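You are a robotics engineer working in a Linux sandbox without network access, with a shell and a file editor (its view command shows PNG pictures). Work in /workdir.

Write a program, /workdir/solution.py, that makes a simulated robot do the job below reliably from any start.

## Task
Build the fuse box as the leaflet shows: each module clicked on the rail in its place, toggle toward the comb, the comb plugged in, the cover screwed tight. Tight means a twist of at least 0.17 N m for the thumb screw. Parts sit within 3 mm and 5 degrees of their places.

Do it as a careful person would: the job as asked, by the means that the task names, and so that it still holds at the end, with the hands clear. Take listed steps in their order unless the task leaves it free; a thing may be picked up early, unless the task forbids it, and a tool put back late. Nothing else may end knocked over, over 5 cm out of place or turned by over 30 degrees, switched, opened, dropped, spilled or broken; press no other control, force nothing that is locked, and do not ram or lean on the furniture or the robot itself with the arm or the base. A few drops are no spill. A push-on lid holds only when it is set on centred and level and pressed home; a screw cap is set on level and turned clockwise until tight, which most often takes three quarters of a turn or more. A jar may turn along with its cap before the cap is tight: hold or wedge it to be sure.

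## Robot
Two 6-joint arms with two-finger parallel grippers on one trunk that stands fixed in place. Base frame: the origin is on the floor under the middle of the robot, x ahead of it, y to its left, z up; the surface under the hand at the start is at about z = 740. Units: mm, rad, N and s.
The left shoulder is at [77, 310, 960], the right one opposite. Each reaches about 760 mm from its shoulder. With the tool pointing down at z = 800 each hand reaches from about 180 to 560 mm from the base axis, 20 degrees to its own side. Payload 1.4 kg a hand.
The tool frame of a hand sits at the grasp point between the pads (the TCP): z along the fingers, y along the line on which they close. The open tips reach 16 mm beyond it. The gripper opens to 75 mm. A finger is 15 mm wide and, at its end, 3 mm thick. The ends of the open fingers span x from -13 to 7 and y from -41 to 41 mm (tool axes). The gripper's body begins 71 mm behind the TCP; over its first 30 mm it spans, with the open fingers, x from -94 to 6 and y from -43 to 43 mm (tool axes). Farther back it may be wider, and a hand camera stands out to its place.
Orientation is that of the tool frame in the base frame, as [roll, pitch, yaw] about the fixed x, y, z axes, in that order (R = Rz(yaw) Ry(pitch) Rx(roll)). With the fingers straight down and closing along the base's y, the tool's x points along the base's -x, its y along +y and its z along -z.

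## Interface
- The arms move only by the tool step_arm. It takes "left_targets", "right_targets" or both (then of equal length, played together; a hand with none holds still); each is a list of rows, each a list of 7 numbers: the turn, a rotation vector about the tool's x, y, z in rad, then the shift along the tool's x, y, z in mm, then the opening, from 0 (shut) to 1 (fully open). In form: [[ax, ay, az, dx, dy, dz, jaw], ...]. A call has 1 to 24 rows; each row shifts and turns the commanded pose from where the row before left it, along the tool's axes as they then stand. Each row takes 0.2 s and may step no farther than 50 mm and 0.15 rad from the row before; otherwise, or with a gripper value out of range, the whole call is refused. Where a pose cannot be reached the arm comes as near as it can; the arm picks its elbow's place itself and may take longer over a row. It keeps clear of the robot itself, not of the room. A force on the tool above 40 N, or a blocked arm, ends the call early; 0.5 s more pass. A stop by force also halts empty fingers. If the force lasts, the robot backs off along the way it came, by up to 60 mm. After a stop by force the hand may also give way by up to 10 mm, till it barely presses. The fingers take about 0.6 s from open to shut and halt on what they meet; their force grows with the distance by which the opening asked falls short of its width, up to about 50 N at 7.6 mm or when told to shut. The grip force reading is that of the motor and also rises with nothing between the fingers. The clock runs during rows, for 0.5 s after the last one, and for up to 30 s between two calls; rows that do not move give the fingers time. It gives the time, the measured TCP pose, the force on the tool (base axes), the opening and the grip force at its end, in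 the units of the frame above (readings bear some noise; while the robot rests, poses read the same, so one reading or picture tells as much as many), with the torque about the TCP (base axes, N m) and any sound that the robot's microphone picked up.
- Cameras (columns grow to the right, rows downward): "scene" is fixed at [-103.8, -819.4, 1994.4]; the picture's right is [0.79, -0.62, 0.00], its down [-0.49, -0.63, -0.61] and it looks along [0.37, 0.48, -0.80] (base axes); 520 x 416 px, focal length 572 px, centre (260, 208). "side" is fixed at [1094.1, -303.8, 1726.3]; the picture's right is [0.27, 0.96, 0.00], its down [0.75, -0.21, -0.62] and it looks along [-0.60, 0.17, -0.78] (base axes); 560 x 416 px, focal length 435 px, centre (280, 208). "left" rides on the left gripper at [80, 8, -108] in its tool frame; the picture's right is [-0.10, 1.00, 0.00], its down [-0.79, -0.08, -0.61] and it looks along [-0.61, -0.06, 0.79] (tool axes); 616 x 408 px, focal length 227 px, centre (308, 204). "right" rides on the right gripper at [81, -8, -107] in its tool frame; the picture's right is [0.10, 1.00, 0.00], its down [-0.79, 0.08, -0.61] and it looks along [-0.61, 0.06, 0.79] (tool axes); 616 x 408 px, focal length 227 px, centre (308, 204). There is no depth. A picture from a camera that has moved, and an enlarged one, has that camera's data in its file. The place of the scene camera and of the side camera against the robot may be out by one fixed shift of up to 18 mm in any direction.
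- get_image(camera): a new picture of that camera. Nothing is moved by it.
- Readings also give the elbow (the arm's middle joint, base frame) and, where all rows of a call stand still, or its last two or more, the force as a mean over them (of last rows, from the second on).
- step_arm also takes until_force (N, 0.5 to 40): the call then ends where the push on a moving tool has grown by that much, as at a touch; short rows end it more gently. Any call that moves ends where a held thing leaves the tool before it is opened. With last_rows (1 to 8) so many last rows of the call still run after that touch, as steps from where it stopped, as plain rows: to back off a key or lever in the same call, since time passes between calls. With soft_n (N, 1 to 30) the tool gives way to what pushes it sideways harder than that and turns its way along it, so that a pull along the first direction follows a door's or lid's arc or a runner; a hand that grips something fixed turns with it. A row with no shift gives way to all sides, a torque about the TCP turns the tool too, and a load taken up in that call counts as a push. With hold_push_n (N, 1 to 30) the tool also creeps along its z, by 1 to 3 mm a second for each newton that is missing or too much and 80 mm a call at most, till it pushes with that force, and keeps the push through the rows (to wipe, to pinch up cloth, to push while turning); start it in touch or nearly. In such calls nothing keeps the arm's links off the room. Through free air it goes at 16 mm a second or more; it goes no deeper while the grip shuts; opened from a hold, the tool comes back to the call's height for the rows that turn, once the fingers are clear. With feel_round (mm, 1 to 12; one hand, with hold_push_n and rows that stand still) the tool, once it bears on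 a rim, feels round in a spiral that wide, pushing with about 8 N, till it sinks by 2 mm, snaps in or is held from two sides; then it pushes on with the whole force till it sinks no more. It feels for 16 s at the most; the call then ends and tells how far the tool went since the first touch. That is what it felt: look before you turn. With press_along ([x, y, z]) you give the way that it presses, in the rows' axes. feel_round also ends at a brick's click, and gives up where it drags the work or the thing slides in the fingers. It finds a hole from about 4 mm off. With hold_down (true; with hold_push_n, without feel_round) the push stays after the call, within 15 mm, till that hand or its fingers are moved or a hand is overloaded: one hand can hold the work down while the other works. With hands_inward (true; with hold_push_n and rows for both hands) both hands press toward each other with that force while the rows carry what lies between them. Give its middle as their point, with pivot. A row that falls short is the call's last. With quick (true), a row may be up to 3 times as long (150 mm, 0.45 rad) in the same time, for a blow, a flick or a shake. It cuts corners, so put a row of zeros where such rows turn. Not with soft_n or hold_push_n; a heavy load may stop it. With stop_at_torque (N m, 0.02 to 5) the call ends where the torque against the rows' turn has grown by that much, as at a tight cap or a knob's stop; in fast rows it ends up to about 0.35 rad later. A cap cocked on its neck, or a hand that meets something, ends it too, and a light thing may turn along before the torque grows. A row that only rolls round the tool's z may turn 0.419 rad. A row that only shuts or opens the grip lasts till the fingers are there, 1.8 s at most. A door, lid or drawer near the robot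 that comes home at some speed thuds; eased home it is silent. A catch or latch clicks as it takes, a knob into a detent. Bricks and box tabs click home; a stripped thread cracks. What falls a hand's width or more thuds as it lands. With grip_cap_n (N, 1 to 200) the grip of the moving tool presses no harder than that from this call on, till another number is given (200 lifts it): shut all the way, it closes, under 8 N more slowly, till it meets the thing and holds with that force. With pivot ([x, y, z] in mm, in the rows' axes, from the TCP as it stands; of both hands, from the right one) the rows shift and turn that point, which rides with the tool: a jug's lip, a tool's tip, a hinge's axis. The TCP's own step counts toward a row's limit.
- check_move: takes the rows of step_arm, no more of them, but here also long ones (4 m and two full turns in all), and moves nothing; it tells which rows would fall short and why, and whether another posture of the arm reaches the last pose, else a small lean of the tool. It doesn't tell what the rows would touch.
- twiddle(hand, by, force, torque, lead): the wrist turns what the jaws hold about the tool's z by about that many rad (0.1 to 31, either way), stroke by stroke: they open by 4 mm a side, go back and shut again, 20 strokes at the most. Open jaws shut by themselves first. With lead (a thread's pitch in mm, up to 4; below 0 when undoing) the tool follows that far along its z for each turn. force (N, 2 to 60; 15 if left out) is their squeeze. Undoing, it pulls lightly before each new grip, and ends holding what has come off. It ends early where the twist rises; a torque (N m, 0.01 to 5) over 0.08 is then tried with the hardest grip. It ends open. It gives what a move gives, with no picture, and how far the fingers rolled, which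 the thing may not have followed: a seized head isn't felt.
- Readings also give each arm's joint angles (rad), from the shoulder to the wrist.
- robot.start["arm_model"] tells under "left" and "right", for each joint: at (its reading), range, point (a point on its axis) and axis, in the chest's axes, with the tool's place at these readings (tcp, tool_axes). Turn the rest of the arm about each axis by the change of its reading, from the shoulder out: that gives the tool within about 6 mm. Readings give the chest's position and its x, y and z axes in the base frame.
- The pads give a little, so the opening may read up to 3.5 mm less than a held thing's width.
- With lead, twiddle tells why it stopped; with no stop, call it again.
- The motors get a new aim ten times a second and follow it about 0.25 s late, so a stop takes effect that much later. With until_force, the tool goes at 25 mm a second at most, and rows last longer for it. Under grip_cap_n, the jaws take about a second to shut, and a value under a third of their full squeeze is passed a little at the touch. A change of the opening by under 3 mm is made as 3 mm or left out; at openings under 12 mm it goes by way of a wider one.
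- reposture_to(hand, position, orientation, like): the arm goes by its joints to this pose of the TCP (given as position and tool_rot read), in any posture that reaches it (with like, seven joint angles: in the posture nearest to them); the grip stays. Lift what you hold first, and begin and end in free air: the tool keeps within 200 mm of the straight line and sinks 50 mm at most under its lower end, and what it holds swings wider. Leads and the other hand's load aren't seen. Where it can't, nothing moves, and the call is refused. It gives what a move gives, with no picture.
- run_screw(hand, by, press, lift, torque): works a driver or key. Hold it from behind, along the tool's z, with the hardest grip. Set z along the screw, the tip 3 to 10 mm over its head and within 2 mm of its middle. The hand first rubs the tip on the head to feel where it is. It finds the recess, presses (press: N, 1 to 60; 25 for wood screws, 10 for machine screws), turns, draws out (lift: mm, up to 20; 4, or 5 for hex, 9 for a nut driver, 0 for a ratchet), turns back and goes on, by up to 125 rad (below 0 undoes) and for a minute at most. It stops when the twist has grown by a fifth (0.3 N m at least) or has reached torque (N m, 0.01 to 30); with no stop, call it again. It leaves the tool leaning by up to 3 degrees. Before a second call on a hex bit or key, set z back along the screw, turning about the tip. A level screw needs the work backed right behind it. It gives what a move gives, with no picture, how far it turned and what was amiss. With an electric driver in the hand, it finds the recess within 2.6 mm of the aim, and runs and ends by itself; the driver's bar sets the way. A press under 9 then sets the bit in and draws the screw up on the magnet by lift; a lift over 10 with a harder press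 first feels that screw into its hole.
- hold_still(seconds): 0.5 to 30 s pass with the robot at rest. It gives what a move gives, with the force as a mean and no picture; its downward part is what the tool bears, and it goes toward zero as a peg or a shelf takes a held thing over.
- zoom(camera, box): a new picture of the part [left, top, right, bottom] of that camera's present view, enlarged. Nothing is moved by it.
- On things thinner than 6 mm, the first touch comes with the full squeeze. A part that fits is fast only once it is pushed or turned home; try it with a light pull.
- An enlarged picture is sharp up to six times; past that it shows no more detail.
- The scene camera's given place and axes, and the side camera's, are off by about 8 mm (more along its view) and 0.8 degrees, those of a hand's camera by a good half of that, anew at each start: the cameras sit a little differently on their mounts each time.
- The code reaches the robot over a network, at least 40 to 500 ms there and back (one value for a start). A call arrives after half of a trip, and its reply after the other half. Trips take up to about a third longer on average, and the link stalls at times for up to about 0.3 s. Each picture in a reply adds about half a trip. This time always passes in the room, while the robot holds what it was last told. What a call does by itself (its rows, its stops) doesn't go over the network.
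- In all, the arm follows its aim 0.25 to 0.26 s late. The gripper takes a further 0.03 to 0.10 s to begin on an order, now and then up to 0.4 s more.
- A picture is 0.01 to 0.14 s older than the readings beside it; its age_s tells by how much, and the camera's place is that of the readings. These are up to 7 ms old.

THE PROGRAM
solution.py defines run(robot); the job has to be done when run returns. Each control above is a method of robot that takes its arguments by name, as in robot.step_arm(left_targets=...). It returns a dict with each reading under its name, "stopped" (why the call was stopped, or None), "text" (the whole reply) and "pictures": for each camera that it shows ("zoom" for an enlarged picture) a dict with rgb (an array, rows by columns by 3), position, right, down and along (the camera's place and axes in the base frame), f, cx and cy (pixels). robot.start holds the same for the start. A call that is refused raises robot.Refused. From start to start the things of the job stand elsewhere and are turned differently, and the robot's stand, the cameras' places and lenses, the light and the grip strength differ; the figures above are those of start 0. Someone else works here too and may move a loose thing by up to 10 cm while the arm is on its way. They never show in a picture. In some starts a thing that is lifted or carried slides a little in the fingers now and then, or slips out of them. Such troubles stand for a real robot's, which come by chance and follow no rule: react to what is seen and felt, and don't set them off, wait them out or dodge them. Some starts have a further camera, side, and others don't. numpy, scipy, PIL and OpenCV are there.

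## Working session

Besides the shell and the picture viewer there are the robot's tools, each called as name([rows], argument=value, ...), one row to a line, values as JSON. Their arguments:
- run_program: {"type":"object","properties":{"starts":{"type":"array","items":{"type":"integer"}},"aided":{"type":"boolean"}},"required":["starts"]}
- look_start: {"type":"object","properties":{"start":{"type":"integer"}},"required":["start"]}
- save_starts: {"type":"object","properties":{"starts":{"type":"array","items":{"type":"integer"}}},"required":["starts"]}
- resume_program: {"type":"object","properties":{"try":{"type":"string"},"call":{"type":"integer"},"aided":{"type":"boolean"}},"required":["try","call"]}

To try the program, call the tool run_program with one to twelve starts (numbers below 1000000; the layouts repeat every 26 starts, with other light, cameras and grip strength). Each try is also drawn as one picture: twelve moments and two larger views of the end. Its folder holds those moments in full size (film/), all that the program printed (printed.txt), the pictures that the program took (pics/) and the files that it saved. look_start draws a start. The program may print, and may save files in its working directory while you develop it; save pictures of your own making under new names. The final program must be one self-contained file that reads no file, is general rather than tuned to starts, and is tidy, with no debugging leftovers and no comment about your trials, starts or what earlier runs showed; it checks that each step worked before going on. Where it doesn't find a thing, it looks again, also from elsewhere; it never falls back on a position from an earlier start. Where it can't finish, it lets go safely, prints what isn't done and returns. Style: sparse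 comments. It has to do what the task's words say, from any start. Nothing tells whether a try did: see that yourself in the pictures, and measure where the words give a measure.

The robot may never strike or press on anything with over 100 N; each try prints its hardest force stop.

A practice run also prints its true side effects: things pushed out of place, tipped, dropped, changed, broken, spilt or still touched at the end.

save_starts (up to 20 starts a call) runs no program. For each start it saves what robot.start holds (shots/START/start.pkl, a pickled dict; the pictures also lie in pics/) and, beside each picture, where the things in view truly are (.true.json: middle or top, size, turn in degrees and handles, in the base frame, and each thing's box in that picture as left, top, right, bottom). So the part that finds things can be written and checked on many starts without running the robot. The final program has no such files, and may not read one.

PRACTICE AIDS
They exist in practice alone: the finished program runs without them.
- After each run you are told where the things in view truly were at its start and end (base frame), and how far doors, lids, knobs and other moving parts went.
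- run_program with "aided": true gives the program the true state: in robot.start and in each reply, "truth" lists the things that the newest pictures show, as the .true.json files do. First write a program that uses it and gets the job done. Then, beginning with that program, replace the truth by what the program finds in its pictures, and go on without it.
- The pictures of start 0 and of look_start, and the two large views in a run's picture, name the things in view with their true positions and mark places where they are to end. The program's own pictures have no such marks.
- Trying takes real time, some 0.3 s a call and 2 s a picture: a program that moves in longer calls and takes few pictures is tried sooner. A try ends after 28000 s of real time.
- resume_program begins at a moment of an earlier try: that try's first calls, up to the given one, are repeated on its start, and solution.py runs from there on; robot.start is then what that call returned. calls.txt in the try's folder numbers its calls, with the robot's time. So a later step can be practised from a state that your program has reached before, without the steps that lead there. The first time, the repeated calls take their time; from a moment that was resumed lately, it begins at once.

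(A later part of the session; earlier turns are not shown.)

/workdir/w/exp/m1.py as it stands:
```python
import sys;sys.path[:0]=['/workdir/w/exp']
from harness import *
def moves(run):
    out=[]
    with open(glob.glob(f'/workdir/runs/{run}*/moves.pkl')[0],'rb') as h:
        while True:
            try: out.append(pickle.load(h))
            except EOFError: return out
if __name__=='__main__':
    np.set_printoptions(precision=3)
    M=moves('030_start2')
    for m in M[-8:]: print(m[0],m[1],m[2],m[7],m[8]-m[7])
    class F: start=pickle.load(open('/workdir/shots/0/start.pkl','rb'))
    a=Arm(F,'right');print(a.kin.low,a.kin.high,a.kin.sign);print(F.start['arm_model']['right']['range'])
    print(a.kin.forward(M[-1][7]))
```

```bash
cd /workdir/w/src; cat g_plan.py
```

```text
from f_scene import *

# ---------------------------------------------------------------- grasps

class Grasps:
    """The ways to pinch a shape, as tool poses in its frame.

    A pinch is a point, the closing axis, the width, the depths of the fingertips beyond the point,
    a cost, and whether the part can be fitted in that grip."""

    def __init__(self, shape, pinches, side=1.5):
        rows, part = [], [(shape, np.eye(4))]
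        for point, axis, width, depths, cost, fitting in pinches:
            axis = unit(axis)
            first = unit(np.cross(axis, np.cross(-Z, axis))) if abs(axis[2]) < 0.9 else Y
            for k, flip, (rank, depth) in itertools.product(range(24), (1, -1), enumerate(depths)):
                G = tool_pose(point, rot(axis * k * 15 * DEG) @ first, flip * axis) @ shift(-side, 0, depth - 16)
                if (clearance([(fingers(width + 1.5), G)], part, 2) > -0.3 and clearance([(HAND, G)], part, 6) > 5
                        and clearance([(fingers(min(75, width + 8)), G)], part, 2) > 0.5):
                    blind = max(0.0, COVER_TOP + 65 - apply(G, (80, 0, -108))[2]) / 4 if shape is COVER else 0.0
                    rows.append((G, point, width, cost + 0.7 * rank + blind, fitting))
        self.G, self.point, self.width, self.cost, self.fitting = (np.array(column) for column in zip(*rows))
        self._crowded = {}

    def crowded(self, taker):
        """A quick test of which grasps are in the way of a second hand."""
        if taker not in self._crowded:
            M = inv(self.G[taker]) @ self.G
            out = M[:, 2, 2] > 0.6
            for k in np.flatnonzero(~out):
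                tips, body = apply(M[k], fingers(self.width[k], self.width[k] + 8).skin), apply(M[k], HAND.skin[::2])
                out[k] = (fingers(self.width[taker], self.width[taker] + 12).distance(tips, 4).min() < 3
                          or HAND.distance(np.vstack([tips, body]), 25).min() < 24.9)
            self._crowded[taker] = out
        return self._crowded[taker]


def module_pinches(width):
    high = (-11, 11) if width > 30 else ()
    return ([((0, 0, 63), Y, 44.8, (8,), 0, True), ((0, 0, 38), X, width, (10,), 0.5, False), ((0, 0, 58), X, width, (10,), 1, False)]
            + [((x, 0, z), Y, 44.8, (5,), 1.5, False) for x in high for z in (62, 68)]
            + [((x, y, 25), Z, SHOULDER, (5,), 2, False) for x in high or (0,) for y in (-32, 32, -37, 37)]
            + [((x, y, z), Y, 23.1, (2,), 8, False) for x in high or (0,) for y in (-29.45, 29.45) for z in (1.5, 3)])


PINCHES = {
    MODULE: module_pinches(35.4),
    COMB: [((0, -10.9, 18), Y, 6.6, (4.5, 2), 0, True), ((0, -10.9, 20), Y, 6.6, (1.5,), 2.5, False)]
    + [((0, -4.5, 13.5), (0, 0.65, -0.76), 29, (2,), 8, False)] + [((x, 0, 2.5), X, 3.4, (4, 2.5), 5, False) for x in (0, -36, 36)]
    + [((x, -10.9, 18), Y, 6.6, (4.5, 2), 2, False) for x in (-25, 25, -48, 48)]
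    + [((x, 0, 6.1), Z, 11.8, (6, 4), 1 + abs(x) / 36, False) for x in PITCH * np.arange(-3, 4)],
    COVER: [((x, y, 63.5), Y, 6.2, (6, 4), abs(y) / 20 + abs(x) / 8, True) for x in (0, -25, 25) for y in RIBS_Y],
    SCREW: [(p, rot(Z * deg * DEG) @ Y, width, depths, cost, cost == 0) for deg in range(0, 180, 30)
            for p, width, depths, cost in (((0, 0, 24), 24.4, (4,), 0), ((0, 0, 7), 4.4, (6,), 3))],
    **{shape: module_pinches(17.5) for shape in BREAKERS.values()},
    **{shape: [((x, 0, 21), Y, 11.9, (8, 4), abs(x) / 20, x == 0) for x in (0, -24, 24)]
       + [((x, 0, 14), Z, 28, (2.5,), 1 + abs(x) / 20, False) for x in (0, -24, 24)]
       + [((0, 0, 7), Y, 11.9, (7,), 2, False), ((0, 0, 21), X, 70, (7,), 9, False), ((0, 0, 14), X, 70, (3,), 9, False)] for shape in BARS.values()},
}


Step = collections.namedtuple("Step", "arm pinch tool end kind")


def tilt_of(tools):
    return np.degrees(np.arccos(np.clip(-tools[..., 2, 2], -1, 1)))


# ---------------------------------------------------------------- planning

class Planner:
    """Plans the arms' ways, and the chain of grasps that takes a part to its place."""

    REGRASP, HANDOVER, DROP, BACK = 8.0, 14.0, 90.0, 45.0
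    SITES = list(itertools.product(range(270, 560, 30), range(-480, 481, 30)))
    AIR = [tool_pose((350, 0, 990), d, rot(unit(d) * deg * DEG) @ unit(np.cross(d, (0.3, 0.5, 0.8))))
           for d in np.array(list(itertools.product((-1, 0, 1), repeat=3)), float) if d.any() for deg in range(0, 360, 30)]

    def __init__(self, scene):
        self.scene, self.arms, self.tables = scene, scene.arms, {}
        self.random, self.mishaps = np.random.default_rng(1), 0

    def grasps(self, thing):
        shape = BREAKERS["red"] if thing in self.scene.breakers else BARS["blue"] if thing in self.scene.bars else thing.shape
        if shape not in self.tables:
            self.tables[shape] = Grasps(shape, PINCHES[shape], 0 if shape is SCREW else 1.5)
        return self.tables[shape]

    @staticmethod
    def limbs(arm, q):
        points, axes, T = arm.kin.chain(q)
        down = rot(axes[1] * q[1:4].sum()) @ -Z
        return [(HAND, T), (FOREARM, tool_pose(points[2], points[3] - points[2], axes[1])), (WRIST, tool_pose(points[3], down, axes[1]))]

    def obstacles(self, arm, without=(), alone=False):
        other = self.arms[arm is self.arms[0]]
        fixed = self.scene.solids([*without, arm.part]) + [(BACKDROP, np.eye(4))]
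        return fixed if alone else fixed + self.limbs(other, other.q) + [(fingers(other.width), other.T)]

    @staticmethod
    def above(bodies):
        return min(apply(T, shape.corners)[:, 2].min() for shape, T in bodies) - TABLE

    def fits(self, arm, T, width, obstacles, wider=16, own=None, tight=1.2):
        """The cost of the tightness of a grasp, on its way in and with the fingers open or shut."""
        least, jaw = 6.0, self.opening(T, width, wider, own)
        for back in (0, 18, self.BACK) if jaw else ():
            limbs = self.limbs(arm, arm.kin.reach(T @ shift(z=-back), arm.offset))
            tips = [(fingers(jaw if back else width, jaw), limbs[0][1])]
            least = min(least, clearance(limbs, obstacles, 12) - 5, clearance(tips, obstacles, 6))
            if least < tight:
                break
        return 0.5 * (6 - least) if jaw and least >= tight else np.inf

    @staticmethod
    def opening(T, width, wider=16, own=None):
        """How far the fingers open to pass over a part, or None if they cannot."""
        for jaw in np.minimum(75, width + wider + np.array([0, 8, 18])):
            if own is None or all(clearance([(fingers(jaw), T @ shift(z=-d))], [own], 3) > min(2, (75 - width) / 3) for d in (0, 10)):
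                return float(jaw)
        return None

    def strain(self, arm, tools, level=None, lax=0.0):
        """The cost of tool poses by reach, and by the room that they leave above the ground."""
        inside = arm.kin.inverse(tools, arm.offset)[1]
        cost = np.where(inside > 0.035 - lax / 80, 4 * np.maximum(0, 1 - inside / 0.25) ** 2, np.inf)
        if level is not None:
            tips, body = (np.min(tools[..., 2, :3] @ s.corners.T, axis=-1) + tools[..., 2, 3] - level for s in (fingers(30), HAND))
            cost += np.where((tips > 1.2 - lax) & (body > 7 - lax), np.maximum(0, 25 - body) / 8 + np.maximum(0, 4 - tips) / 2, np.inf)
        return cost

    def crowd(self, thing, keep_clear):
        """What a part must not be set down on or near. The cover may rest on a board."""
        return self.scene.solids([thing] + self.scene.boards * (thing is self.scene.cover)) + list(keep_clear or ())

    def sites(self, thing, keep_clear=None):
        """The roomiest places for a part on either side of the table."""
        shape, others, sites = thing.shape, self.crowd(thing, keep_clear), []
        radius = np.sort(shape.high - shape.low)[1:].mean() / 2
        points = np.array([(x, y, z) for x, y in self.SITES for z in (TABLE + 6, TABLE + 42)])
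        room = np.min([s.distance(apply(inv(T), points), radius + 90) for s, T, _ in others], axis=0).reshape(-1, 2).min(axis=1)
        merit = np.where(room > radius + 14, room - 0.25 * np.abs(points[::2, 0] - 340) - 0.05 * np.abs(points[::2, 1]), -np.inf)
        for k in np.argsort(-merit)[:np.isfinite(merit).sum()]:
            near = [q for q in sites if (q[1] > 0) == (points[2 * k, 1] > 0)]
            if len(near) < 2 + 2 * (shape is COVER) and all(np.linalg.norm(points[2 * k] - q) > 70 for q in near):
                sites.append(points[2 * k])
        return sites

    def landing(self, arm):
        """A tool pose that puts the held part down as near and as flat as the hand allows, or None."""
        thing, T, options = arm.part, arm.T @ arm.grasp, []
        upright, places = pose(R=swing(arm.T[:3, 2], -Z) @ T[:3, :3]), [apply(T, thing.shape.middle)] + self.sites(thing)
        flats = [pose(R=swing(T[:3, :3] @ rest[2], Z) @ T[:3, :3]) for rest in thing.rests]
        for p, flat, share, deg in itertools.product(places, flats, (0, 0.3, 0.6, 1), range(0, 360, 30)):
            end = thing.resting(rot(Z * deg * DEG) @ blend(flat, upright, share)[:3, :3], p)
            level = self.scene.ground(apply(end, thing.shape.corners)).max()
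            tool = shift(z=level - TABLE) @ end @ inv(arm.grasp)
            fall = max(0.0, level + 3 - apply(tool, fingers(arm.width + 14).corners)[:, 2].min())
            tool, (far, angle) = shift(z=fall) @ tool, gap(tool, arm.T)
            cost = self.strain(arm, tool, level) + far / 40 + 2 * angle + fall / 2 + 20 * share * gap(flat, upright)[1]
            options.append((float(cost) + max(0.0, np.linalg.norm(p[:2]) - 560) / 6 + 100 * (level > TABLE + BOARD), tool))
        obstacles = self.obstacles(arm, alone=True)
        for cost, tool in sorted(options, key=lambda o: o[0]):
            if cost < 100 and clearance([(thing.shape, shift(z=4) @ tool @ arm.grasp)], obstacles, 3) > 2:
                if self.fits(arm, tool, arm.width, obstacles, 12) < np.inf:
                    return tool
        return None

    def stands(self, thing, keep_clear):
        """Poses in which a part may be set down, in all turns."""
        scene, shape, others, out = self.scene, thing.shape, self.crowd(thing, keep_clear), []
        rests = [R for R in thing.rests[:1 if shape is COMB else 3] if abs(R[2]).max() > 0.99 and (R[2, 2] > -0.5 or shape is SCREW)]
        for p, R, deg in itertools.product(self.sites(thing, keep_clear), rests, range(0, 20 if shape is SCREW else 360, 20)):
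            T = thing.resting(rot(Z * deg * DEG) @ R, p)
            T[2, 3] += scene.ground(apply(T, shape.skin)).max() - TABLE
            if clearance([(shape, T)], others, 15) > 14 and clearance([(shape, shift(z=2) @ T)], scene.solids(scene.parts), 2) > 0:
                out.append(T)
        return out

    def approaches(self, arm, thing, table):
        """Tool poses for each grasp of a resting part, square to it or askew, with their costs."""
        out = unit((thing.middle - arm.kin.points[0]) * [1, 1, 0])
        skews = np.array([pose(R=rot(np.cross(out, Z) * lean * DEG) @ rot(Z * yaw * DEG))
                          for lean in (0, 6, 12, 19, 26, 34, 42, 50) for yaw in (0, -12, 12, -25, 25)])
        square, points = thing.T @ table.G, apply(thing.T, table.point)
        tools = skews @ square[:, None]
        tools[..., :3, 3] += points[:, None] - np.einsum("vij,gj->gvi", skews[:, :3, :3], points)
        askew = np.degrees(np.arccos(np.clip(np.sum(tools[..., :3, 1] * square[:, None, :3, 1], axis=-1), -1, 1)))
        turned = np.degrees(np.arccos(np.clip((np.trace(skews, axis1=1, axis2=2) - 2) / 2, -1, 1)))
        cost = askew * (0.35 + table.width[:, None] / 30 + (thing.shape is SCREW)) + 0.15 * turned + (tilt_of(tools) / 35) ** 2
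        cost[table.width[:, None] * np.sin(askew * DEG) > 12] = np.inf
        return tools, cost + self.strain(arm, tools, self.scene.ground(thing.middle[None])[0] - 0.5)

    def chain(self, thing, keep_clear=None, shunned=(), without=()):
        """The cheapest series of Steps that takes a part to its place in the box, or with keep_clear
        to anywhere on the table away from those shapes. None if there is none. Each mishap shuffles the costs a little."""
        table, anywhere = self.grasps(thing), keep_clear is not None
        holder = next((arm for arm in self.arms if arm.part is thing), None)
        G, lax, dice = table.G.copy(), np.zeros((2, len(table.G))), np.random.default_rng(self.mishaps)
        price = table.cost + min(self.mishaps, 4) * dice.random(len(G))
        if holder:
            G[holder.pinch], lax[self.arms.index(holder), holder.pinch] = inv(holder.grasp), 4
        else:
            self.scene.put_on_ground(thing)
        goals = [] if anywhere else [self.scene.box.T @ thing.goal @ S for S in thing.spins]
        stands = self.stands(thing, keep_clear)
        air = [T @ shift(*-thing.shape.middle) for T in self.AIR[::12 if thing.shape is SCREW else 1]]
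        poses, kind = np.array(goals + stands + air), np.repeat(["fit", "stand", "air"], [len(goals), len(stands), len(air)])
        obstacles = self.obstacles(self.arms[0], [thing, *without], alone=True)
        cost = np.empty((2, len(G), len(poses)), np.float32)
        for (a, arm), (p, T) in itertools.product(enumerate(self.arms), enumerate(poses)):
            tools = T @ G
            if kind[p] == "air":
                free = (tools[:, 1, 2] * arm.sign < 0.05) & (arm.kin.inverse(tools, arm.offset)[1] > 0.12 - lax[a] / 60)
                cost[a, :, p] = np.where(free, self.strain(arm, tools, TRUNK.solids[0].corners[:, 2].max()), np.inf)
            elif kind[p] == "stand":
                cost[a, :, p] = (tilt_of(tools) / 35) ** 2 + self.strain(arm, tools, TABLE, lax[a])
            else:
                upright = table.fitting & (tilt_of(tools) < 50)
                strain = 2 * self.strain(arm, tools) + self.strain(arm, shift(z=22) @ tools)
                cost[a, :, p] = np.where(upright, (tilt_of(tools) / 12) ** 2 + strain, np.inf)
                for g in np.flatnonzero(np.isfinite(cost[a, :, p])):
                    cost[a, g, p] += self.fits(arm, tools[g], table.width[g], obstacles, 9)
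        cost += min(self.mishaps, 4) * dice.random(len(poses)).astype(np.float32) * (kind != "fit")
        if holder:
            picks, entry = None, np.full((2, len(G), 1), np.inf)
            entry[self.arms.index(holder), holder.pinch] = 0
        else:
            picks, entry = map(np.array, zip(*(self.approaches(arm, thing, table) for arm in self.arms)))
            for arm, g in shunned:
                entry[self.arms.index(arm), g] += 12
        checked, banned = set(), np.zeros((len(G), len(G)), bool)
        for _ in range(120):
            value, choices = self.values(table, price, cost, kind, banned, anywhere)
            for _ in range(600):
                total = entry + ((value if holder else np.minimum(value, self.DROP)) + price)[..., None]
                a, g, v = np.unravel_index(total.argmin(), total.shape)
                if not np.isfinite(total[a, g, v]):
                    return None
                if holder or (a, g, -1 - v) in checked:
                    break
                checked.add((a, g, -1 - v))
                entry[a, g, v] += self.fits(self.arms[a], picks[a, g, v], table.width[g], obstacles, own=(thing.shape, thing.T))
            else:
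                return None
            steps, sound, pick = [], True, None if holder else picks[a, g, v]
            if not np.isfinite(value[a, g]):
                return [Step(self.arms[a], g, pick, None, "anyhow")]
            for p, b, h in choices(a, g):
                arm, T = self.arms[a], poses[p]
                steps.append(Step(arm, g, pick, T, kind[p]))
                for c, k in [(a, g), (b, h)][:1 + (h >= 0)] if kind[p] == "stand" else []:
                    if (c, k, p) not in checked:
                        checked.add((c, k, p))
                        extra = self.fits(self.arms[c], T @ G[k], table.width[k], obstacles)
                        cost[c, k, p] += extra
                        if extra > 1.5:
                            cost[c][:, np.linalg.norm(poses[:, :2, 3] - T[:2, 3], axis=1) < 60] += 0.15
                            sound = False
                if kind[p] == "air" and self.clash(G[g], table.width[g], G[h], table.width[h]):
                    banned[g, h], sound = True, False
                elif kind[p] == "air" and not self.can_meet(arm, T @ G[g], T @ G[h], obstacles):
                    cost[a, g, p], sound = np.inf, False
                a, g, pick = b, h, T @ G[h]
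            if sound:
                return steps
        return None

    @staticmethod
    def clash(A, width, B, second_width):
        """Whether a second hand cannot come to a part beside the first."""
        first = [(fingers(width, width + 8), A)]
        second = [(fingers(second_width, second_width + 12), B @ shift(z=-d)) for d in (0, 20)]
        return (clearance([(HAND, A)], second + [(HAND, B)]) < 24.9 or clearance(first, [(HAND, B)]) < 24.9
                or clearance(first, second, 4) < 3)

    def can_meet(self, giver, A, B, obstacles):
        taker, first = self.arms[giver is self.arms[0]], self.limbs(giver, giver.kin.inverse(A)[0])
        for back in (0, 60):
            q, inside = taker.kin.inverse(B @ shift(z=-back), taker.offset)
            second = self.limbs(taker, q)
            if inside < 0.02 or clearance(first, second) < 22 or clearance(first + second, obstacles) < 20:
                return False
        return giver.kin.inverse(A @ shift(z=-45), giver.offset)[1] > 0.02

    def values(self, table, price, cost, kind, banned, anywhere):
        """Works back from the goal: what it costs to go on from each grasp of each arm, and the choices on the way."""
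        stand, air = np.flatnonzero(kind == "stand"), np.flatnonzero(kind == "air")
        ends, count = stand if anywhere else np.flatnonzero(kind == "fit"), len(table.G)
        value, choice = np.full((2, count), np.inf), np.full((2, count, 3), -1)
        levels, on_table = [], cost[:, :, stand]

        def offer(a, total, poses, arms, grasps):
            if len(poses):
                best = total.argmin(axis=1)
                better = total[np.arange(count), best] < value[a] - 1e-3
                value[a, better] = total[better, best[better]]
                choice[a, better] = np.column_stack(np.broadcast_arrays(poses, arms, grasps))[best[better]]

        for a in (0, 1):
            offer(a, cost[a][:, ends], ends, -1, -1)
        for _ in range(3):
            levels.append(choice.copy())
            fresh = (value + price).astype(np.float32)
            onward = (on_table + fresh[..., None]).reshape(2 * count, len(stand))
            for a in (0, 1):
                offer(a, on_table[a] + onward.min(axis=0) + self.REGRASP, stand, *np.divmod(onward.argmin(axis=0), count))
                for h in np.argsort(fresh[1 - a])[:min(10 + 14 * len(levels[1:]), np.isfinite(fresh[1 - a]).sum())]:
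                    usable = air[np.isfinite(cost[1 - a, h, air])]
                    total = cost[a][:, usable] + (cost[1 - a, h, usable] + fresh[1 - a, h] + self.HANDOVER)
                    total[table.crowded(h) | banned[:, h]] = np.inf
                    offer(a, total, usable, 1 - a, h)

        def choices(a, g):
            for level in [choice] + levels[::-1]:
                if g >= 0:
                    p, a, g = level[a, g]
                    yield p, a, g
        return value, choices

    def room(self, arm, q, obstacles):
        bodies = self.limbs(arm, q)
        T = bodies[0][1]
        bodies += [(fingers(max(arm.width, arm.jaw)), T)] + ([(arm.part.shape, T @ arm.grasp)] if arm.part else [])
        return min(self.above(bodies), clearance(bodies, obstacles, 60))

    def route(self, arm, goal):
        """Joint angles, row by row, of a free way to the given ones."""
        start, obstacles = arm.q, self.obstacles(arm)
        ends = [(q, min(self.room(arm, q, obstacles), 18) - 2.5) for q in (start, goal)]
        levers = np.array([700, 700, 480, 300, 250, 150]) + (140 if arm.part is self.scene.cover else 0)

        def advance(a, b):
            """How far the straight way from a to b is free, as a share of it."""
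            t, done, length = 0.0, 0.0, np.linalg.norm((b - a) * levers) + 1e-6
            while done < 1:
                q = a + t * (b - a)
                spare = self.room(arm, q, obstacles) - min([18] + [least + 0.08 * np.linalg.norm((q - e) * levers) for e, least in ends])
                if spare < 0:
                    break
                done, t = t, min(1.0, t + (spare + 8) / length)
            return done

        def moved(q, up, back=0.0):
            return arm.kin.reach(shift(z=up) @ arm.kin.forward(q) @ shift(z=-back), arm.offset)

        def rows(corners):
            return [q for a, b in zip(corners, corners[1:]) for q in eased(a, b, levers)]

        for lifts in ((0, 0), (0, 60), (60, 0), (60, 60), (0, 130), (130, 60), (60, 130), (130, 130)):
            corners = [start] + [moved(q, mm) for q, mm in zip((start, goal), lifts) if mm] + [goal]
            if all(advance(a, b) == 1 for a, b in zip(corners, corners[1:])):
                return rows(corners)
        trees = [[start]], [[goal]]
        for k in range(240):
            own, other = trees[k % 2], trees[1 - k % 2]
            target = moved(own[self.random.integers(len(own))][-1], self.random.uniform(0, 120), self.random.uniform(0, 90))
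            target = arm.kin.clamp(target + self.random.normal(0, 0.35 * self.random.random(), 6) - arm.offset) + arm.offset
            for tree in (own, other):
                branch = min(tree, key=lambda b: np.linalg.norm((b[-1] - target) * levers))
                share = advance(branch[-1], target)
                target = branch[-1] + (share if share == 1 else 0.8 * share) * (target - branch[-1])
                if share < 0.1:
                    break
                tree.append(branch + [target])
            else:
                if share == 1:
                    rest, corners = trees[0][-1][1:] + trees[1][-1][-2::-1], [start]
                    while rest:
                        far = next(i for i in range(len(rest) - 1, -1, -1) if i == 0 or advance(corners[-1], rest[i]) == 1)
                        corners, rest = corners + [rest[far]], rest[far + 1:]
                    return rows(corners)
        return None


def eased(a, b, levers):
    steps = int(max(np.linalg.norm((b - a) * levers) / 40, np.abs(b - a).max() / 0.085)) + 2
    return [a + (b - a) * (0.5 * t + 0.25 - 0.25 * math.cos(math.pi * t)) for t in np.arange(1, steps + 1) / steps]
```

```bash
cd /workdir/runs; head -40 043_start8/log.txt | cut -c1-170; echo; grep -h "^\[[0-9]*\] box " 043_start1[0-9]/log.txt | awk '{gsub(/[\[\]]/,"",$1); if ($1<130) print $4}' | sort | uniq -c | head -50
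```

```text
[70] detect box 0.64
[85] box right 0.59 off [ 9.6 -3.  -1.1] [-17.5   9.1  -6.5] surprise 0.2
[85] box right 0.6 off [-1.   2.4 -2.1] [2.8 1.8 7.3] surprise 0.7
[85] box right 0.62 off [-1.8  1.3 -0.9] [-4.9  4.2 -0.4] surprise 0.6
[85] box left 0.39 off [ 12.1 -29.3   1.2] [ -55.9 -192.8    9.6] surprise 3.0
[85] box left 0.59 off [-37.8   9.4   4.8] [-19.7 139.5  -4. ] surprise 7.9
[85] box left 0.61 off [-6.2 -1.2 22.7] [-32.1 133.9  -9.9] surprise 7.6
[85] box left 0.55 off [-19.8  20.1 -15.6] [-20.6 132.1  29.7] surprise 6.3
[85] box left 0.56 off [-27.5 -33.6   8.9] [-81.2 111.2   7.1] surprise 5.2
[85] box left 0.61 off [-24.9  -8.7   7. ] [-45.9 125.7  20.8] surprise 5.8
[85] box right 0.62 off [69.6 -2.6 -3.7] [ -1.   10.8 -17.3] surprise 0.8
[85] box right 0.61 off [-4.5 -3.2 -4.6] [-9.6  7.1 -0.1] surprise 1.1
[85] box right 0.64 off [-0.6 -1.2 -1.8] [-1.4  1.6 -3.5] surprise 0.4
[85] detect cover 0.59 (array([ 596.5, -404.9,  787.8]), array([-0., -0.,  1.]))
[85] detect orange breaker 0.28 (array([353.5, 341.6, 796.4]), array([ 0. , -0.1,  1. ]))
[85] detect blue breaker 0.26 (array([463.5, 345. , 780.5]), array([ 0.1, -0.1,  1. ]))
[85] detect blue breaker 0.22 (array([464.3, 368.1, 795.3]), array([ 0. , -0.1,  1. ]))
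[85] detect yellow breaker 0.29 (array([466.1, 320.1, 798.6]), array([ 0. , -0.1,  1. ]))
[85] detect yellow breaker 0.28 (array([346.1, 390.5, 787.4]), array([ 0.1, -0.1,  1. ]))
[85] detect red breaker 0.15 (array([350.8, 363.1, 797.7]), array([ 0.1, -0.1,  1. ]))
[85] detect breaker board 0.15
[85] detect cover board 0.24
[85] track cover 0.72 [-2.1  0.7  0.9] z 752.0
[85] reversal orange breaker -0.12
[85] track orange breaker 0.13 [ 9.   0.9 -5.1] z 751.5
[85] reversal blue breaker 0.01
[85] track blue breaker 0.04 [-7.1 -1.8 10.7] z 751.7
[85] reversal blue breaker -0.0
[85] track blue breaker 0.07 [ 3.5 -2.6 -4.1] z 751.9
[85] reversal yellow breaker -0.44
[85] track yellow breaker 0.64 [-0.6  0.1  1.4] z 755.2
[85] reversal yellow breaker -0.08
[85] track yellow breaker 0.04 [2.8 5.4 3.9] z 752.1
[85] detect blue bar 0.25 (array([432.8, 194.8, 751.1]), array([-0.,  0.,  1.]))
[85] detect green bar 0.17 (array([423. , 471. , 777.5]), array([-0. ,  0.1,  1. ]))
[85] detect earth leakage module 0.1 (array([334.6, 300.9, 796.6]), array([ 0.2,  1. , -0.3]))
[85] detect red breaker 0.17 (array([349.8, 363.1, 802.3]), array([ 0.1, -0.1,  1. ]))
[85] detect comb 0.28 (array([417.9, -99.6, 749.8]), array([0., 1., 0.]))
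[85] detect thumb screw 0.09 (array([355.1, 316.9, 756.2]), array([-0. ,  1. ,  0.2]))
[85] detect thumb screw 0.09 (array([355.1, 316.9, 756.2]), array([-0. ,  1. ,  0.2]))

      2 0.42
      2 0.43
      3 0.44
      1 0.45
      1 0.46
      9 0.47
      8 0.48
     18 0.49
      8 0.5
      7 0.51
      4 0.52
      6 0.53
      2 0.54
      5 0.55
      1 0.56
      4 0.57
      1 0.58
      5 0.59
      1 0.6
      3 0.61
      2 0.65
      1 0.66
      1 0.67
      1 0.68
      3 3.4
      1 3.5
      1 [
      1 [341.3
      1 [597.2
      1 [609.5
      1 [610.
      1 [618.1
      1 [667.6
```

```bash
cd /workdir/w/src; cat d_fit.py | head -150; cat c_models.py
```

```text
from b_shape import *

# ---------------------------------------------------------------- pictures and model fitting

class Guess:
    """A pose under estimation, with its prior. Without a spread it is held fixed."""

    def __init__(self, T, mm=None, deg=None, about=(0, 0, 0), start=None):
        self.T, self.prior, self.about = (T if start is None else start).copy(), T.copy(), np.array(about, float)
        self.weight = None
        if mm is not None:
            spread = np.concatenate([np.broadcast_to(mm, 3), np.broadcast_to(deg, 3) * DEG])
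            self.weight = np.diag(1 / spread ** 2)

    def centre(self):
        return apply(self.T, self.about)

    def offset(self):
        return np.concatenate([self.centre() - apply(self.prior, self.about), rotvec(self.T[:3, :3] @ self.prior[:3, :3].T)])

    def nudge(self, d):
        self.T = shift(*d[:3]) @ turn(d[3:], self.centre()) @ self.T


def camera_pose(picture):
    R = np.column_stack([picture["right"], picture["down"], picture["along"]]).astype(float)
    u, _, vt = np.linalg.svd(R)
    return pose(picture["position"], u @ vt)


def find_blobs(image, paint):
    u, v, top = chroma(image)
    if paint in ("black", "white"):
        small = cv2.resize(image, None, fx=0.25, fy=0.25, interpolation=cv2.INTER_AREA).clip(0, 255).astype(np.uint8)
        around = cv2.resize(cv2.medianBlur(small, 41), image.shape[1::-1]).astype(np.float32) + 10
        if paint == "black":
            masks = [(top < share * around.max(axis=2)) & (v < tint) for share, tint in ((0.6, 0.12), (0.8, 0.02))]
        else:
            masks = [(image[..., 2] > share * around[..., 2]) & (np.hypot(u, v) < 0.13) for share in (1.0, 1.3)]
    else:
        pu, pv = PAINTS[paint][:2]
        size = math.hypot(pu, pv)
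        share, off = (u * pu + v * pv) / size ** 2, np.abs(u * pv - v * pu) / size
        masks = [(share > least) & (off < 0.04 + 0.14 * share) & (top > 45) for least in (0.55, 0.75)]
    found = []
    for mask in masks:
        mask = cv2.morphologyEx(mask.astype(np.uint8), cv2.MORPH_CLOSE, np.ones((3, 3)))
        _, _, stats, middles = cv2.connectedComponentsWithStats(cv2.morphologyEx(mask, cv2.MORPH_OPEN, np.ones((2, 2))))
        found += [(2 * middle, 4.0 * area) for middle, area in zip(middles[1:], stats[1:, 4]) if area > 10]
    return found


class View:
    """A picture with the estimate of the pose that it was taken from."""

    def __init__(self, picture, eye, gains=1.0):
        self.f, self.c = float(picture["f"]), np.array([picture["cx"], picture["cy"]]) - 0.5
        self.rgb = np.asarray(picture["rgb"])
        self.size = np.array(self.rgb.shape[1::-1])
        self.eye, self.riders = eye, []
        self.balance(gains)

    def balance(self, gains):
        self.gains, self._levels, self._blobs = np.float32(gains), [], {}

    def blobs(self, paint):
        """Patches of a paint: the middle and the area of each, in pixels."""
        if paint not in self._blobs:
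            self._blobs[paint] = find_blobs(self.level(1).astype(np.float32), paint)
        return self._blobs[paint]

    def level(self, k):
        if not self._levels:
            raw = self.rgb.astype(np.float32)
            glare = np.clip((raw.min(axis=2, keepdims=True) - 215) / 30, 0, 1)
            raw *= self.gains + glare * (1 - self.gains)
            self._levels.append(cv2.convertScaleAbs(cv2.GaussianBlur(raw, (0, 0), 0.6)))
        while len(self._levels) <= k:
            self._levels.append(cv2.pyrDown(self._levels[-1]))
        return self._levels[k]

    def sample(self, uv, k=0):
        flat = (uv / 2 ** k).reshape(len(uv), -1, 2).astype(np.float32)
        out = cv2.remap(self.level(k), flat, None, cv2.INTER_LINEAR, borderMode=cv2.BORDER_REPLICATE)
        return out.reshape(*uv.shape[:-1], 3).astype(np.float32)

    def pixels(self, local):
        return local[..., :2] / np.maximum(local[..., 2:], 1e-3) * self.f + self.c

    def project(self, points):
        return self.pixels(apply(inv(self.eye.T), points))

    def rays(self, uv):
        uv = np.asarray(uv, float)
        return np.concatenate([(uv - self.c) / self.f, np.ones((*uv.shape[:-1], 1))], axis=-1)

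    def on_level(self, uv, height):
        d = self.rays(uv) @ self.eye.T[:3, :3].T
        return self.eye.T[:3, 3] + d * (height - self.eye.T[2, 3]) / np.minimum(d[..., 2:], -1e-3)

    def scale(self, point):
        """Pixels per mm at a point."""
        return self.f / max(apply(inv(self.eye.T), point)[2], 40.0)

    def inside(self, uv, border=3):
        return np.all((uv > border) & (uv < self.size - 1 - border), axis=-1)

    def hidden(self, local, others):
        """Which points (camera frame) lie behind other shapes."""
        out = np.zeros(len(local), bool)
        if not len(local):
            return out
        C = inv(self.eye.T)
        directions = local / np.linalg.norm(local, axis=1, keepdims=True)
        for shape, T, swell in self.riders + [(s, C @ T, w) for s, T, w in others]:
            middle = apply(T, shape.middle)
            reach, radius = np.linalg.norm(middle), shape.radius + 2 * swell
            near = ~out
            if reach > radius:
                near &= directions @ middle > math.sqrt(reach ** 2 - radius ** 2)
            if near.any():
                back = inv(T)
                out[near] = shape.bulk.cast(back[:3, 3], local[near] @ back[:3, :3].T, swell) > 1
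        return out


class Outline:
    """The points of a shape's edges that a view should show, with the paints on both sides."""

    def __init__(self, view, shape, T, others=(), k=0, most=260):
        M = inv(view.eye.T) @ T
        back = inv(M)
        eye = back[:3, 3]
        a, b, n1, n2 = np.moveaxis(shape.edges, 1, 0)
        front1, front2 = np.sum((eye - a) * n1, axis=1) > 0, np.sum((eye - a) * n2, axis=1) > 0
        smooth = np.sum(n1 * n2, axis=1) > 0.7
        index = np.flatnonzero(np.where(smooth, front1 ^ front2, front1 | front2))
        a, b = a[index], b[index]
        depth = np.maximum(apply(M, (a + b) / 2)[:, 2], 90)
        length = np.linalg.norm((b - a) @ M[:2, :3].T, axis=1) * view.f / depth
        ends = np.cumsum(length)
        at = np.arange(0.5, ends[-1], max(3.0 * 2 ** k, ends[-1] / (30 * most)))
        which = np.searchsorted(ends, at)
        share = 1 - (ends[which] - at) / length[which]
        points = a[which] + share[:, None] * (b - a)[which]
        local = apply(M, points)
        framed = np.flatnonzero((local[:, 2] > 30) & view.inside(view.pixels(local)))
        self.count = 0
        if not len(framed):
            return
from b_shape import *

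# ---------------------------------------------------------------- the things of the job
# Each is modelled as it sits in the finished box: x along the rail, y toward the bars, z up.

BASE, FLOOR, SEAT, RAIL_Y, RAIL_TOP, PITCH = 17.4, 22.0, 23.0, -12.0, 29.5, 18.0
WALL_TOP, POST_X, POST_TOP, LID = 43.7, 110.0, 89.5, 91.2
SOCKET_X, SOCKET_Y, SOCKET_TOP = 46.0, 58.0, 30.2
SHOULDER, NOSE, PIN_Y, PIN, PIN_HOLE = 50.0, 72.0, -32.0, 9.6, 8.0
COVER_TOP, RIB_TOP, RIBS_Y = 54.5, 72.5, (-59.0, 35.0)
BOARD, SHAFT = 12.0, 14.0
RATINGS = ("orange", "blue", "blue", "yellow", "yellow", "red")


def box_shape():
    s = [block(149.8, 105, (0, BASE), "wood"), block(126.8, 81.8, (BASE, FLOOR), "white", plain=True),
         block(84.7, span(RAIL_Y, 34.6), (FLOOR, RAIL_TOP), "steel")]
    s += frame((-130, 130), (-85, 85), (-126.8, 126.8), (-81.8, 81.8), (BASE, WALL_TOP), "white")
    for e, colour in ((-1, "blue"), (1, "green")):
        inner = span(e * SOCKET_X, 70.6), span(SOCKET_Y, 12.4)
        s += [drum((e * POST_X, 0, FLOOR), (e * POST_X, 0, POST_TOP), 8.2, "white"), spot((e * POST_X, 0, POST_TOP), Z, 2.9, "any"),
              block(span(e * 76.3, 7.6), span(RAIL_Y, 30), (RAIL_TOP, 43.6), "black"),
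              block(*inner, (FLOOR - 0.5, FLOOR + 0.1), colour, flat=True, plain=True)]
        s += frame(span(e * SOCKET_X, 77), span(SOCKET_Y, 18.7), *inner, (FLOOR, SOCKET_TOP), "white")
    s += [label(span((k - 1.5) * PITCH, 16.8), span(38.5, 15), FLOOR + 0.4, c) for k, c in enumerate(RATINGS)]
    s += [label(span(k * PITCH, 0.8), span(RAIL_Y, 33.6), RAIL_TOP, "black") for k in range(-2, 4)]
    return Shape(s)


def module_shape(width, colour):
    w, hole = width / 2, (width - 17.5) / 2
    return Shape([block(w, 41, (7.4, SHOULDER), "white"), block(w, (-41, -17.9), (0, 7.4), "white"),
                  block(w, (17.9, 41), (0, 7.4), "white"), block(w - 0.2, 22.4, (SHOULDER, NOSE), colour),
                  block(w - 3.4, (-14.2, -7.5), (NOSE, 79.2), "black"), label(w - 1.8, (-17, 1), NOSE, "black"),
                  spot((hole, PIN_Y, SHOULDER), Z, 3.1, "black"), spot((hole, -PIN_Y, SHOULDER), Z, 3.0, "steel")])


def bar_shape(colour):
    s = [block(35, 5.95, (0, 28), colour)]
    for x in (np.arange(6) - 2.5) * 11.1:
        s += [spot((x, 0, 28), Z, 3.0, "any")] + [spot((x, e * 5.95, 18.6), e * Y, 2.5, "black") for e in (-1, 1)]
    return Shape(s)


def comb_shape():
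    pins = [drum((k * PITCH, 0, 0.2), (k * PITCH, 0, PIN), 1.7, "copper") for k in range(-3, 4)]
    return Shape([block(60.8, (-14.2, 3.8), (PIN, 12), "copper"), block(60.8, (-14.2, -7.6), (12, 24), "black")] + pins)


def cover_shape():
    s = frame((-134, 134), (-89, 89), (-131, 131), (-86, 86), (0, COVER_TOP), "white")
    s += frame((-131, 131), (-86, 86), (-72.9, 72.9), span(RAIL_Y, 46.6), (COVER_TOP - 2.4, COVER_TOP), "white")
    s += [block(73.5, span(y, 6.2), (COVER_TOP, RIB_TOP), "white") for y in RIBS_Y]
    s += [spot((e * POST_X, 0, COVER_TOP), Z, 3.2, "black") for e in (-1, 1)]
    sign = [(-100, 47.5), (-70, 47.5), (-85, 73.3)]
    s.append(Solid([(x, y, COVER_TOP + z) for x, y in sign for z in (-0.6, 0.04)], "yellow", flat=True))
    return Shape(s)


BOX, COMB, COVER = box_shape(), comb_shape(), cover_shape()
WINDOW = block(73, span(RAIL_Y, 47), (COVER_TOP - 3, COVER_TOP), "any").corners
MODULE = module_shape(35.4, "white")
BREAKERS = {colour: module_shape(17.5, colour) for colour in RATINGS}
BARS = {colour: bar_shape(colour) for colour in ("blue", "green")}
SCREW = Shape([Solid(np.vstack([ring(r) + z * Z for z, r in ((18, 11.9), (19.1, 12.8), (28.9, 12.8), (30, 11.9))]), "black"),
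               drum((0, 0, SHAFT), (0, 0, 18), 5.8, "black"), drum((0, 0, 0), (0, 0, SHAFT), 2.0, "steel")])

BREAKER_BOARD = Shape([block(105, 145, (0, BOARD), "wood")] + [block(span(x, 4), span(22, 70), (12, 18), "wood") for x in (-76.5, -34)])
COVER_BOARD = Shape([block(140, 145, (0, BOARD), "wood"), block((-97, -85), (3, 133), (12, 28), "wood")]
                    + [drum((-100, y, 12), (-100, y, 28), 8, "wood") for y in (-60, -120)]
                    + [block((-107, -103), span(y, 12), (12, 24), "wood") for y in (37, 91)])

FINGER_LEVELS = ((16, 4.5, -3, 0.4, 2.6), (14, 6.5, -5.2, 0, 2.9), (-13.3, 6.9, -30.3, 0.7, 7.5),
                 (-45, 6.6, -60, 2.9, 21), (-63, 7, -93, 3, 23))
FINGERS = {}


def fingers(width, wider=None):
    """Both fingers at an opening, or all the room that they take between two openings, in the tool frame."""
    key = shut, wide = round(width * 2) / 4, round(min(75, width if wider is None else wider) * 2) / 4
    if key not in FINGERS:
        rings = [[(x, y, z) for x in (front, back) for y in (inner + shut, outer + max(shut, wide))]
                 for z, front, back, inner, outer in FINGER_LEVELS]
        FINGERS[key] = Shape([Solid(np.array(a + b) * [1, e, 1], "black") for a, b in zip(rings, rings[1:]) for e in (-1, 1)])
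    return FINGERS[key]


PALM = Shape([block((-94, 9), 52, (-84, -58), "black"), drum((-44, 0, -84), (-44, 0, -200), 34, "black")])
HAND = Shape(PALM.solids + [block((0, 104), 30, (-140, -100), "black")])
FOREARM = Shape([drum((0, 0, -20), (0, 0, 275), 48, "white")])
WRIST = Shape([drum((0, 0, -20), (0, 0, 90), 46, "black")])
BACKDROP = Shape([block((785, 900), 1200, (TABLE, 1300), "any")])
TRUNK = Shape([block((-100, 182), 432, (780, 880), "black"), block((-100, 60), 70, (880, 1600), "black")]
              + [block((0, 135), span(y, 130), (880, 1030), "black") for y in (-300, 300)])
```

```bash
cd /workdir/runs; grep -h "STOP\|TROUBLE" 04[23]_start*/log.txt | sed 's/^\[[0-9]*\] //' | sort | uniq -c | sort -rn | cut -c1-220; grep -h "stroke\|firm" 043_start16/log.txt | cut -c1-150 | head -50
```

```text
     13 TROUBLE Trying again: the fingers missed the comb.
     12 TROUBLE Trying again: the comb was not found.
      7 TROUBLE Trying again: the thumb screw would not get tight.
      6 TROUBLE Trying again: the yellow breaker could not be lined up with its place.
      6 TROUBLE Trying again: the box could not be drawn near.
      6 TROUBLE Trying again: found no way to handle the earth leakage module.
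      6 TROUBLE Trying again: found no way to go on with the blue bar.
      6 STOP left stopped in row 6 (left hand): the held thing left the tool; the commanded pose is now the measured one
      5 TROUBLE Trying again: something was in the way.
      4 TROUBLE Trying again: the earth leakage module slipped in the fingers.
      3 TROUBLE Trying again: the comb was not seen in the other hand.
      3 TROUBLE Trying again: the box was not seen under the cover.
      2 TROUBLE Trying again: the fingers missed the earth leakage module.
      2 TROUBLE Trying again: the fingers lost the thumb screw.
      2 TROUBLE Trying again: the box was not seen.
      2 TROUBLE Trying again: the blue breaker slipped in the fingers.
      2 TROUBLE Trying again: the blue bar does not sit in its place.
      2 TROUBLE Trying again: the arm was stopped.
      2 STOP left stopped in row 3 (left hand): the arm was blocked; the commanded pose is now the measured one
      1 TROUBLE Trying again: the thumb screw does not stand in its hole.
      1 TROUBLE Trying again: the red breaker could not be lined up with its place.
      1 TROUBLE Trying again: the orange breaker slipped in the fingers.
      1 TROUBLE Trying again: the green bar slipped in the fingers.
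      1 TROUBLE Trying again: the fingers missed the thumb screw.
      1 TROUBLE Trying again: the fingers missed the green bar.
      1 TROUBLE Trying again: the comb does not sit in its place.
      1 TROUBLE Trying again: found no way to go on with the thumb screw.
      1 STOP right stopped in row 9 (right hand): the held thing left the tool; the commanded pose is now the measured one
      1 STOP right stopped in row 20 (right hand): the held thing left the tool; the commanded pose is now the measured one
      1 STOP right stopped in row 1 (right hand): the held thing left the tool; the commanded pose is now the measured one
      1 STOP left stopped in row 5 (left hand): the held thing left the tool; the commanded pose is now the measured one
      1 STOP left stopped in row 1 (left hand): the held thing left the tool; the commanded pose is now the measured one
[1172] stroke 0 [0.17, 0.13] 9.0 [-0.2 -0.9 -0.1] 24.0
[1179] stroke 1 [0.14, 0.1] 13.0 [ 0.3 -0.9 -0.8] 23.8
[1187] stroke 2 [0.13, 0.13] 13.0 [-0.1 -1.   0. ] 23.6
[1193] stroke 3 [0.14, 0.15] 13.0 [-0.6 -2.   0.9] 23.6
[1199] stroke 4 [0.09, 0.14] 13.0 [-0.2 -1.9  1.1] 23.6
[1208] stroke 5 [0.1, 0.13] 13.0 [ 0.2 -1.4  2.6] 23.6
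[1215] stroke 6 [0.15, 0.1] 13.0 [ 0.2 -1.4 -0.4] 23.6
[1223] stroke 7 [0.14, 0.14] 13.0 [ 0.  -1.2 -0.5] 23.8
[1230] stroke 8 [0.16, 0.1] 13.0 [ 0.4 -1.1  1.4] 23.6
[1238] stroke 9 [0.16, 0.12] 13.0 [ 0.3 -0.8 -1.3] 24.0
[1245] stroke 10 [0.28, 0.32] 13.0 [ 1.1 -0.2 -0.3] 24.0
[1251]   firm 27.0 [ 0.6 -0.2 -0.2]
[1252]   firm 31.0 [ 0.2 -0.4 -0. ]
[1253]   firm 43.0 [ 0.6 -0.9 -0. ]
[1327] stroke 0 [0.11, 0.11] 8.0 [-1.6  2.6 -1.9] 23.6
[1333] stroke 1 [0.14, 0.13] 11.0 [-1.4  2.8 -2. ] 23.6
[1340] stroke 2 [0.14, 0.1] 11.0 [-1.5  2.5 -4.8] 24.0
[1347] stroke 3 [0.13, 0.11] 11.0 [-1.6  2.9 -2.2] 23.6
[1355] stroke 4 [0.15, 0.15] 11.0 [-1.7  3.1 -1.4] 24.0
[1364] stroke 5 [0.15, 0.11] 13.0 [-2.1  3.  -3.6] 24.2
[1372] stroke 6 [0.13, 0.13] 13.0 [-1.8  2.2 -0.4] 24.0
[1379] stroke 7 [0.12, 0.13] 13.0 [-1.9  2.5 -2.9] 24.4
[1388] stroke 8 [0.11, 0.12] 13.0 [-1.9  2.5 -0.7] 23.8
[1396] stroke 9 [0.07, 0.09] 13.0 [-2.   2.6 -0.5] 23.8
[1437] stroke 0 [0.2, 0.24] 9.0 [-3.2  4.9 -1.1] 24.4
[1442]   firm 34.0 [-0.4  0.9 -0.9]
```

```bash
cd /workdir/w/exp; cat m2.py; python3 m2.py 043_start16 1318 1350 | cut -c1-200
```

```text
from m1 import *
np.set_printoptions(precision=3)
class F: start=pickle.load(open('/workdir/shots/0/start.pkl','rb'))
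A={n:Arm(F,n) for n in('left','right')}
a,b=int(sys.argv[2]),int(sys.argv[3])
for m in moves(sys.argv[1]):
    if a<=m[0]<=b:
        T=A[m[1]].kin.forward(m[7]);print(m[0],m[1][0],m[2],m[7],((m[8]-m[7])*1000).round(),T[:3,3].round(1),'tilt',round(tilt_of(T)),m[10].round(),m[11] or '')
1319 r follow [ 0.674  0.6   -0.1   -0.512  0.012  0.01 ] [  1.  17.  19. -13.  -0.   1.] [349.2 -66.5 872.3] tilt 1 [0. 1. 4.] 
1320 r follow [ 0.668  0.609 -0.061 -0.555  0.012  0.005] [-10.  19.  20. -19.   0. -11.] [348.5 -69.6 859.4] tilt 1 [0. 1. 3.] 
1321 r follow [ 0.564  0.409  0.252 -0.671  0.011 -1.695] [  9. -27.  17. -16.   1. -21.] [342.5 -67.1 859.5] tilt 1 [ 8.  3. -0.] 
1322 r grip [ 0.564  0.408  0.253 -0.673  0.011 -1.702] [  8. -26.  16. -15.   1. -14.] [342.8 -66.9 859.5] tilt 1 [ 8.  3. -1.] 
1324 r follow [ 0.8    0.431  0.225 -0.672  0.013  1.696] [  8. -27.  11.  -5.  -2.  22.] [347.6 -62.8 857. ] tilt 1 [ 8.  5. -1.] 
1325 r grip [ 0.802  0.431  0.226 -0.681  0.012  1.707] [  7. -27.   9.   4.  -1.  10.] [348.8 -60.9 856.9] tilt 2 [ 6.  4. -1.] 
1326 r follow [ 0.59   0.564  0.028 -0.607  0.011 -0.686] [ -9. -32.  18.  -8.   2. -27.] [348.8 -70.6 855.7] tilt 1 [ 7.  6. -0.] 
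1327 r follow [ 0.564  0.414  0.26  -0.693  0.008 -1.688] [  8. -30.  12.  -2.   3. -31.] [344.  -66.8 855.6] tilt 1 [8. 2. 1.] 
1328 r grip [ 0.564  0.415  0.26  -0.691  0.009 -1.705] [  8. -30.  13.  -4.   2. -14.] [344.3 -66.6 855.7] tilt 1 [ 7.  3. -1.] 
1330 r follow [ 0.798  0.436  0.218 -0.665  0.011  1.703] [ 10. -32.  18. -12.   1.  17.] [348.7 -63.4 857. ] tilt 1 [ 6.  4. -1.] 
1331 r grip [ 0.8    0.433  0.224 -0.677  0.01   1.712] [  8. -30.  12.  -1.   1.   8.] [349.3 -61.6 856.8] tilt 1 [ 6.  4. -0.] 
1332 r follow [ 0.59   0.563  0.03  -0.606  0.013 -0.689] [ -9. -36.  16.  -9.  -0. -24.] [348.1 -70.6 855.9] tilt 1 [7. 6. 0.] 
1333 r follow [ 0.564  0.418  0.256 -0.688  0.012 -1.693] [  9. -38.  17.  -7.   3. -26.] [343.9 -66.1 855.8] tilt 1 [ 7.  1. -0.] 
1334 r grip [ 0.564  0.417  0.256 -0.687  0.012 -1.703] [  9. -37.  17.  -9.   3. -16.] [343.9 -66.1 855.9] tilt 1 [ 7.  2. -1.] 
1336 r follow [ 0.799  0.429  0.22  -0.669  0.013  1.7  ] [ 10. -31.  16.  -8.   1.  19.] [348.9 -62.  858.9] tilt 1 [ 7.  6. -1.] 
1337 r trim [ 0.799  0.441  0.22  -0.67   0.012  1.696] [  1.  15.   0.  -2.   2. -18.] [348.1 -63.  854.9] tilt 1 [-2. -2.  2.] 
1338 r grip [ 0.797  0.447  0.22  -0.679  0.014  1.693] [  3.   9.  -0.   7.   1. -15.] [349.3 -62.5 852.6] tilt 1 [-3. -3.  1.] 
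1339 r follow [ 0.588  0.571  0.031 -0.611  0.017 -0.69 ] [ -7. -44.  14.  -4.  -2. -26.] [347.8 -70.7 852.7] tilt 1 [ 8.  8. -2.] 
1340 r follow [ 0.566  0.425  0.256 -0.692  0.003 -1.691] [  7. -45.  17.  -4.  -8. -30.] [344.1 -66.9 852.8] tilt 1 [ 7.  4. -2.] 
1341 r grip [ 0.567  0.412  0.256 -0.691  0.004 -1.706] [  6. -33.  16.  -4.  -8. -16.] [345.4 -65.7 857.1] tilt 1 [ 7.  3. -1.] 
1343 r follow [ 0.8    0.428  0.221 -0.67   0.02   1.699] [  9. -30.  14.  -7.  11.  21.] [347.6 -61.4 858.6] tilt 2 [ 6.  5. -0.] 
1344 r trim [ 0.799  0.436  0.222 -0.67   0.01   1.703] [  1.  19.  -0.  -3. -17.  -3.] [348.5 -63.2 856.4] tilt 1 [-2. -2.  2.] 
1345 r grip [ 0.798  0.436  0.223 -0.676  0.01   1.705] [  3.  18.  -1.   3. -16.  -5.] [349.7 -62.7 856. ] tilt 1 [-2. -2.  2.] 
1346 r follow [ 0.589  0.568  0.023 -0.601  0.014 -0.684] [ -8. -41.  23. -14.  -6. -31.] [348.3 -70.8 855.5] tilt 1 [6. 6. 1.] 
1347 r follow [ 0.564  0.422  0.25  -0.682  0.011 -1.689] [  9. -42.  23. -13.   2. -32.] [344.  -66.3 855.4] tilt 1 [ 8.  2. -1.] 
1348 r grip [ 0.564  0.416  0.255 -0.692  0.01  -1.709] [  8. -36.  18.  -4.   3. -12.] [345.6 -65.3 856.4] tilt 1 [ 8.  3. -1.] 
1350 r follow [ 0.803  0.435  0.217 -0.669  0.012  1.7  ] [  6. -36.  19.  -8.  -3.  21.] [348.6 -60.9 857.9] tilt 1 [ 7.  6. -0.] 
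```

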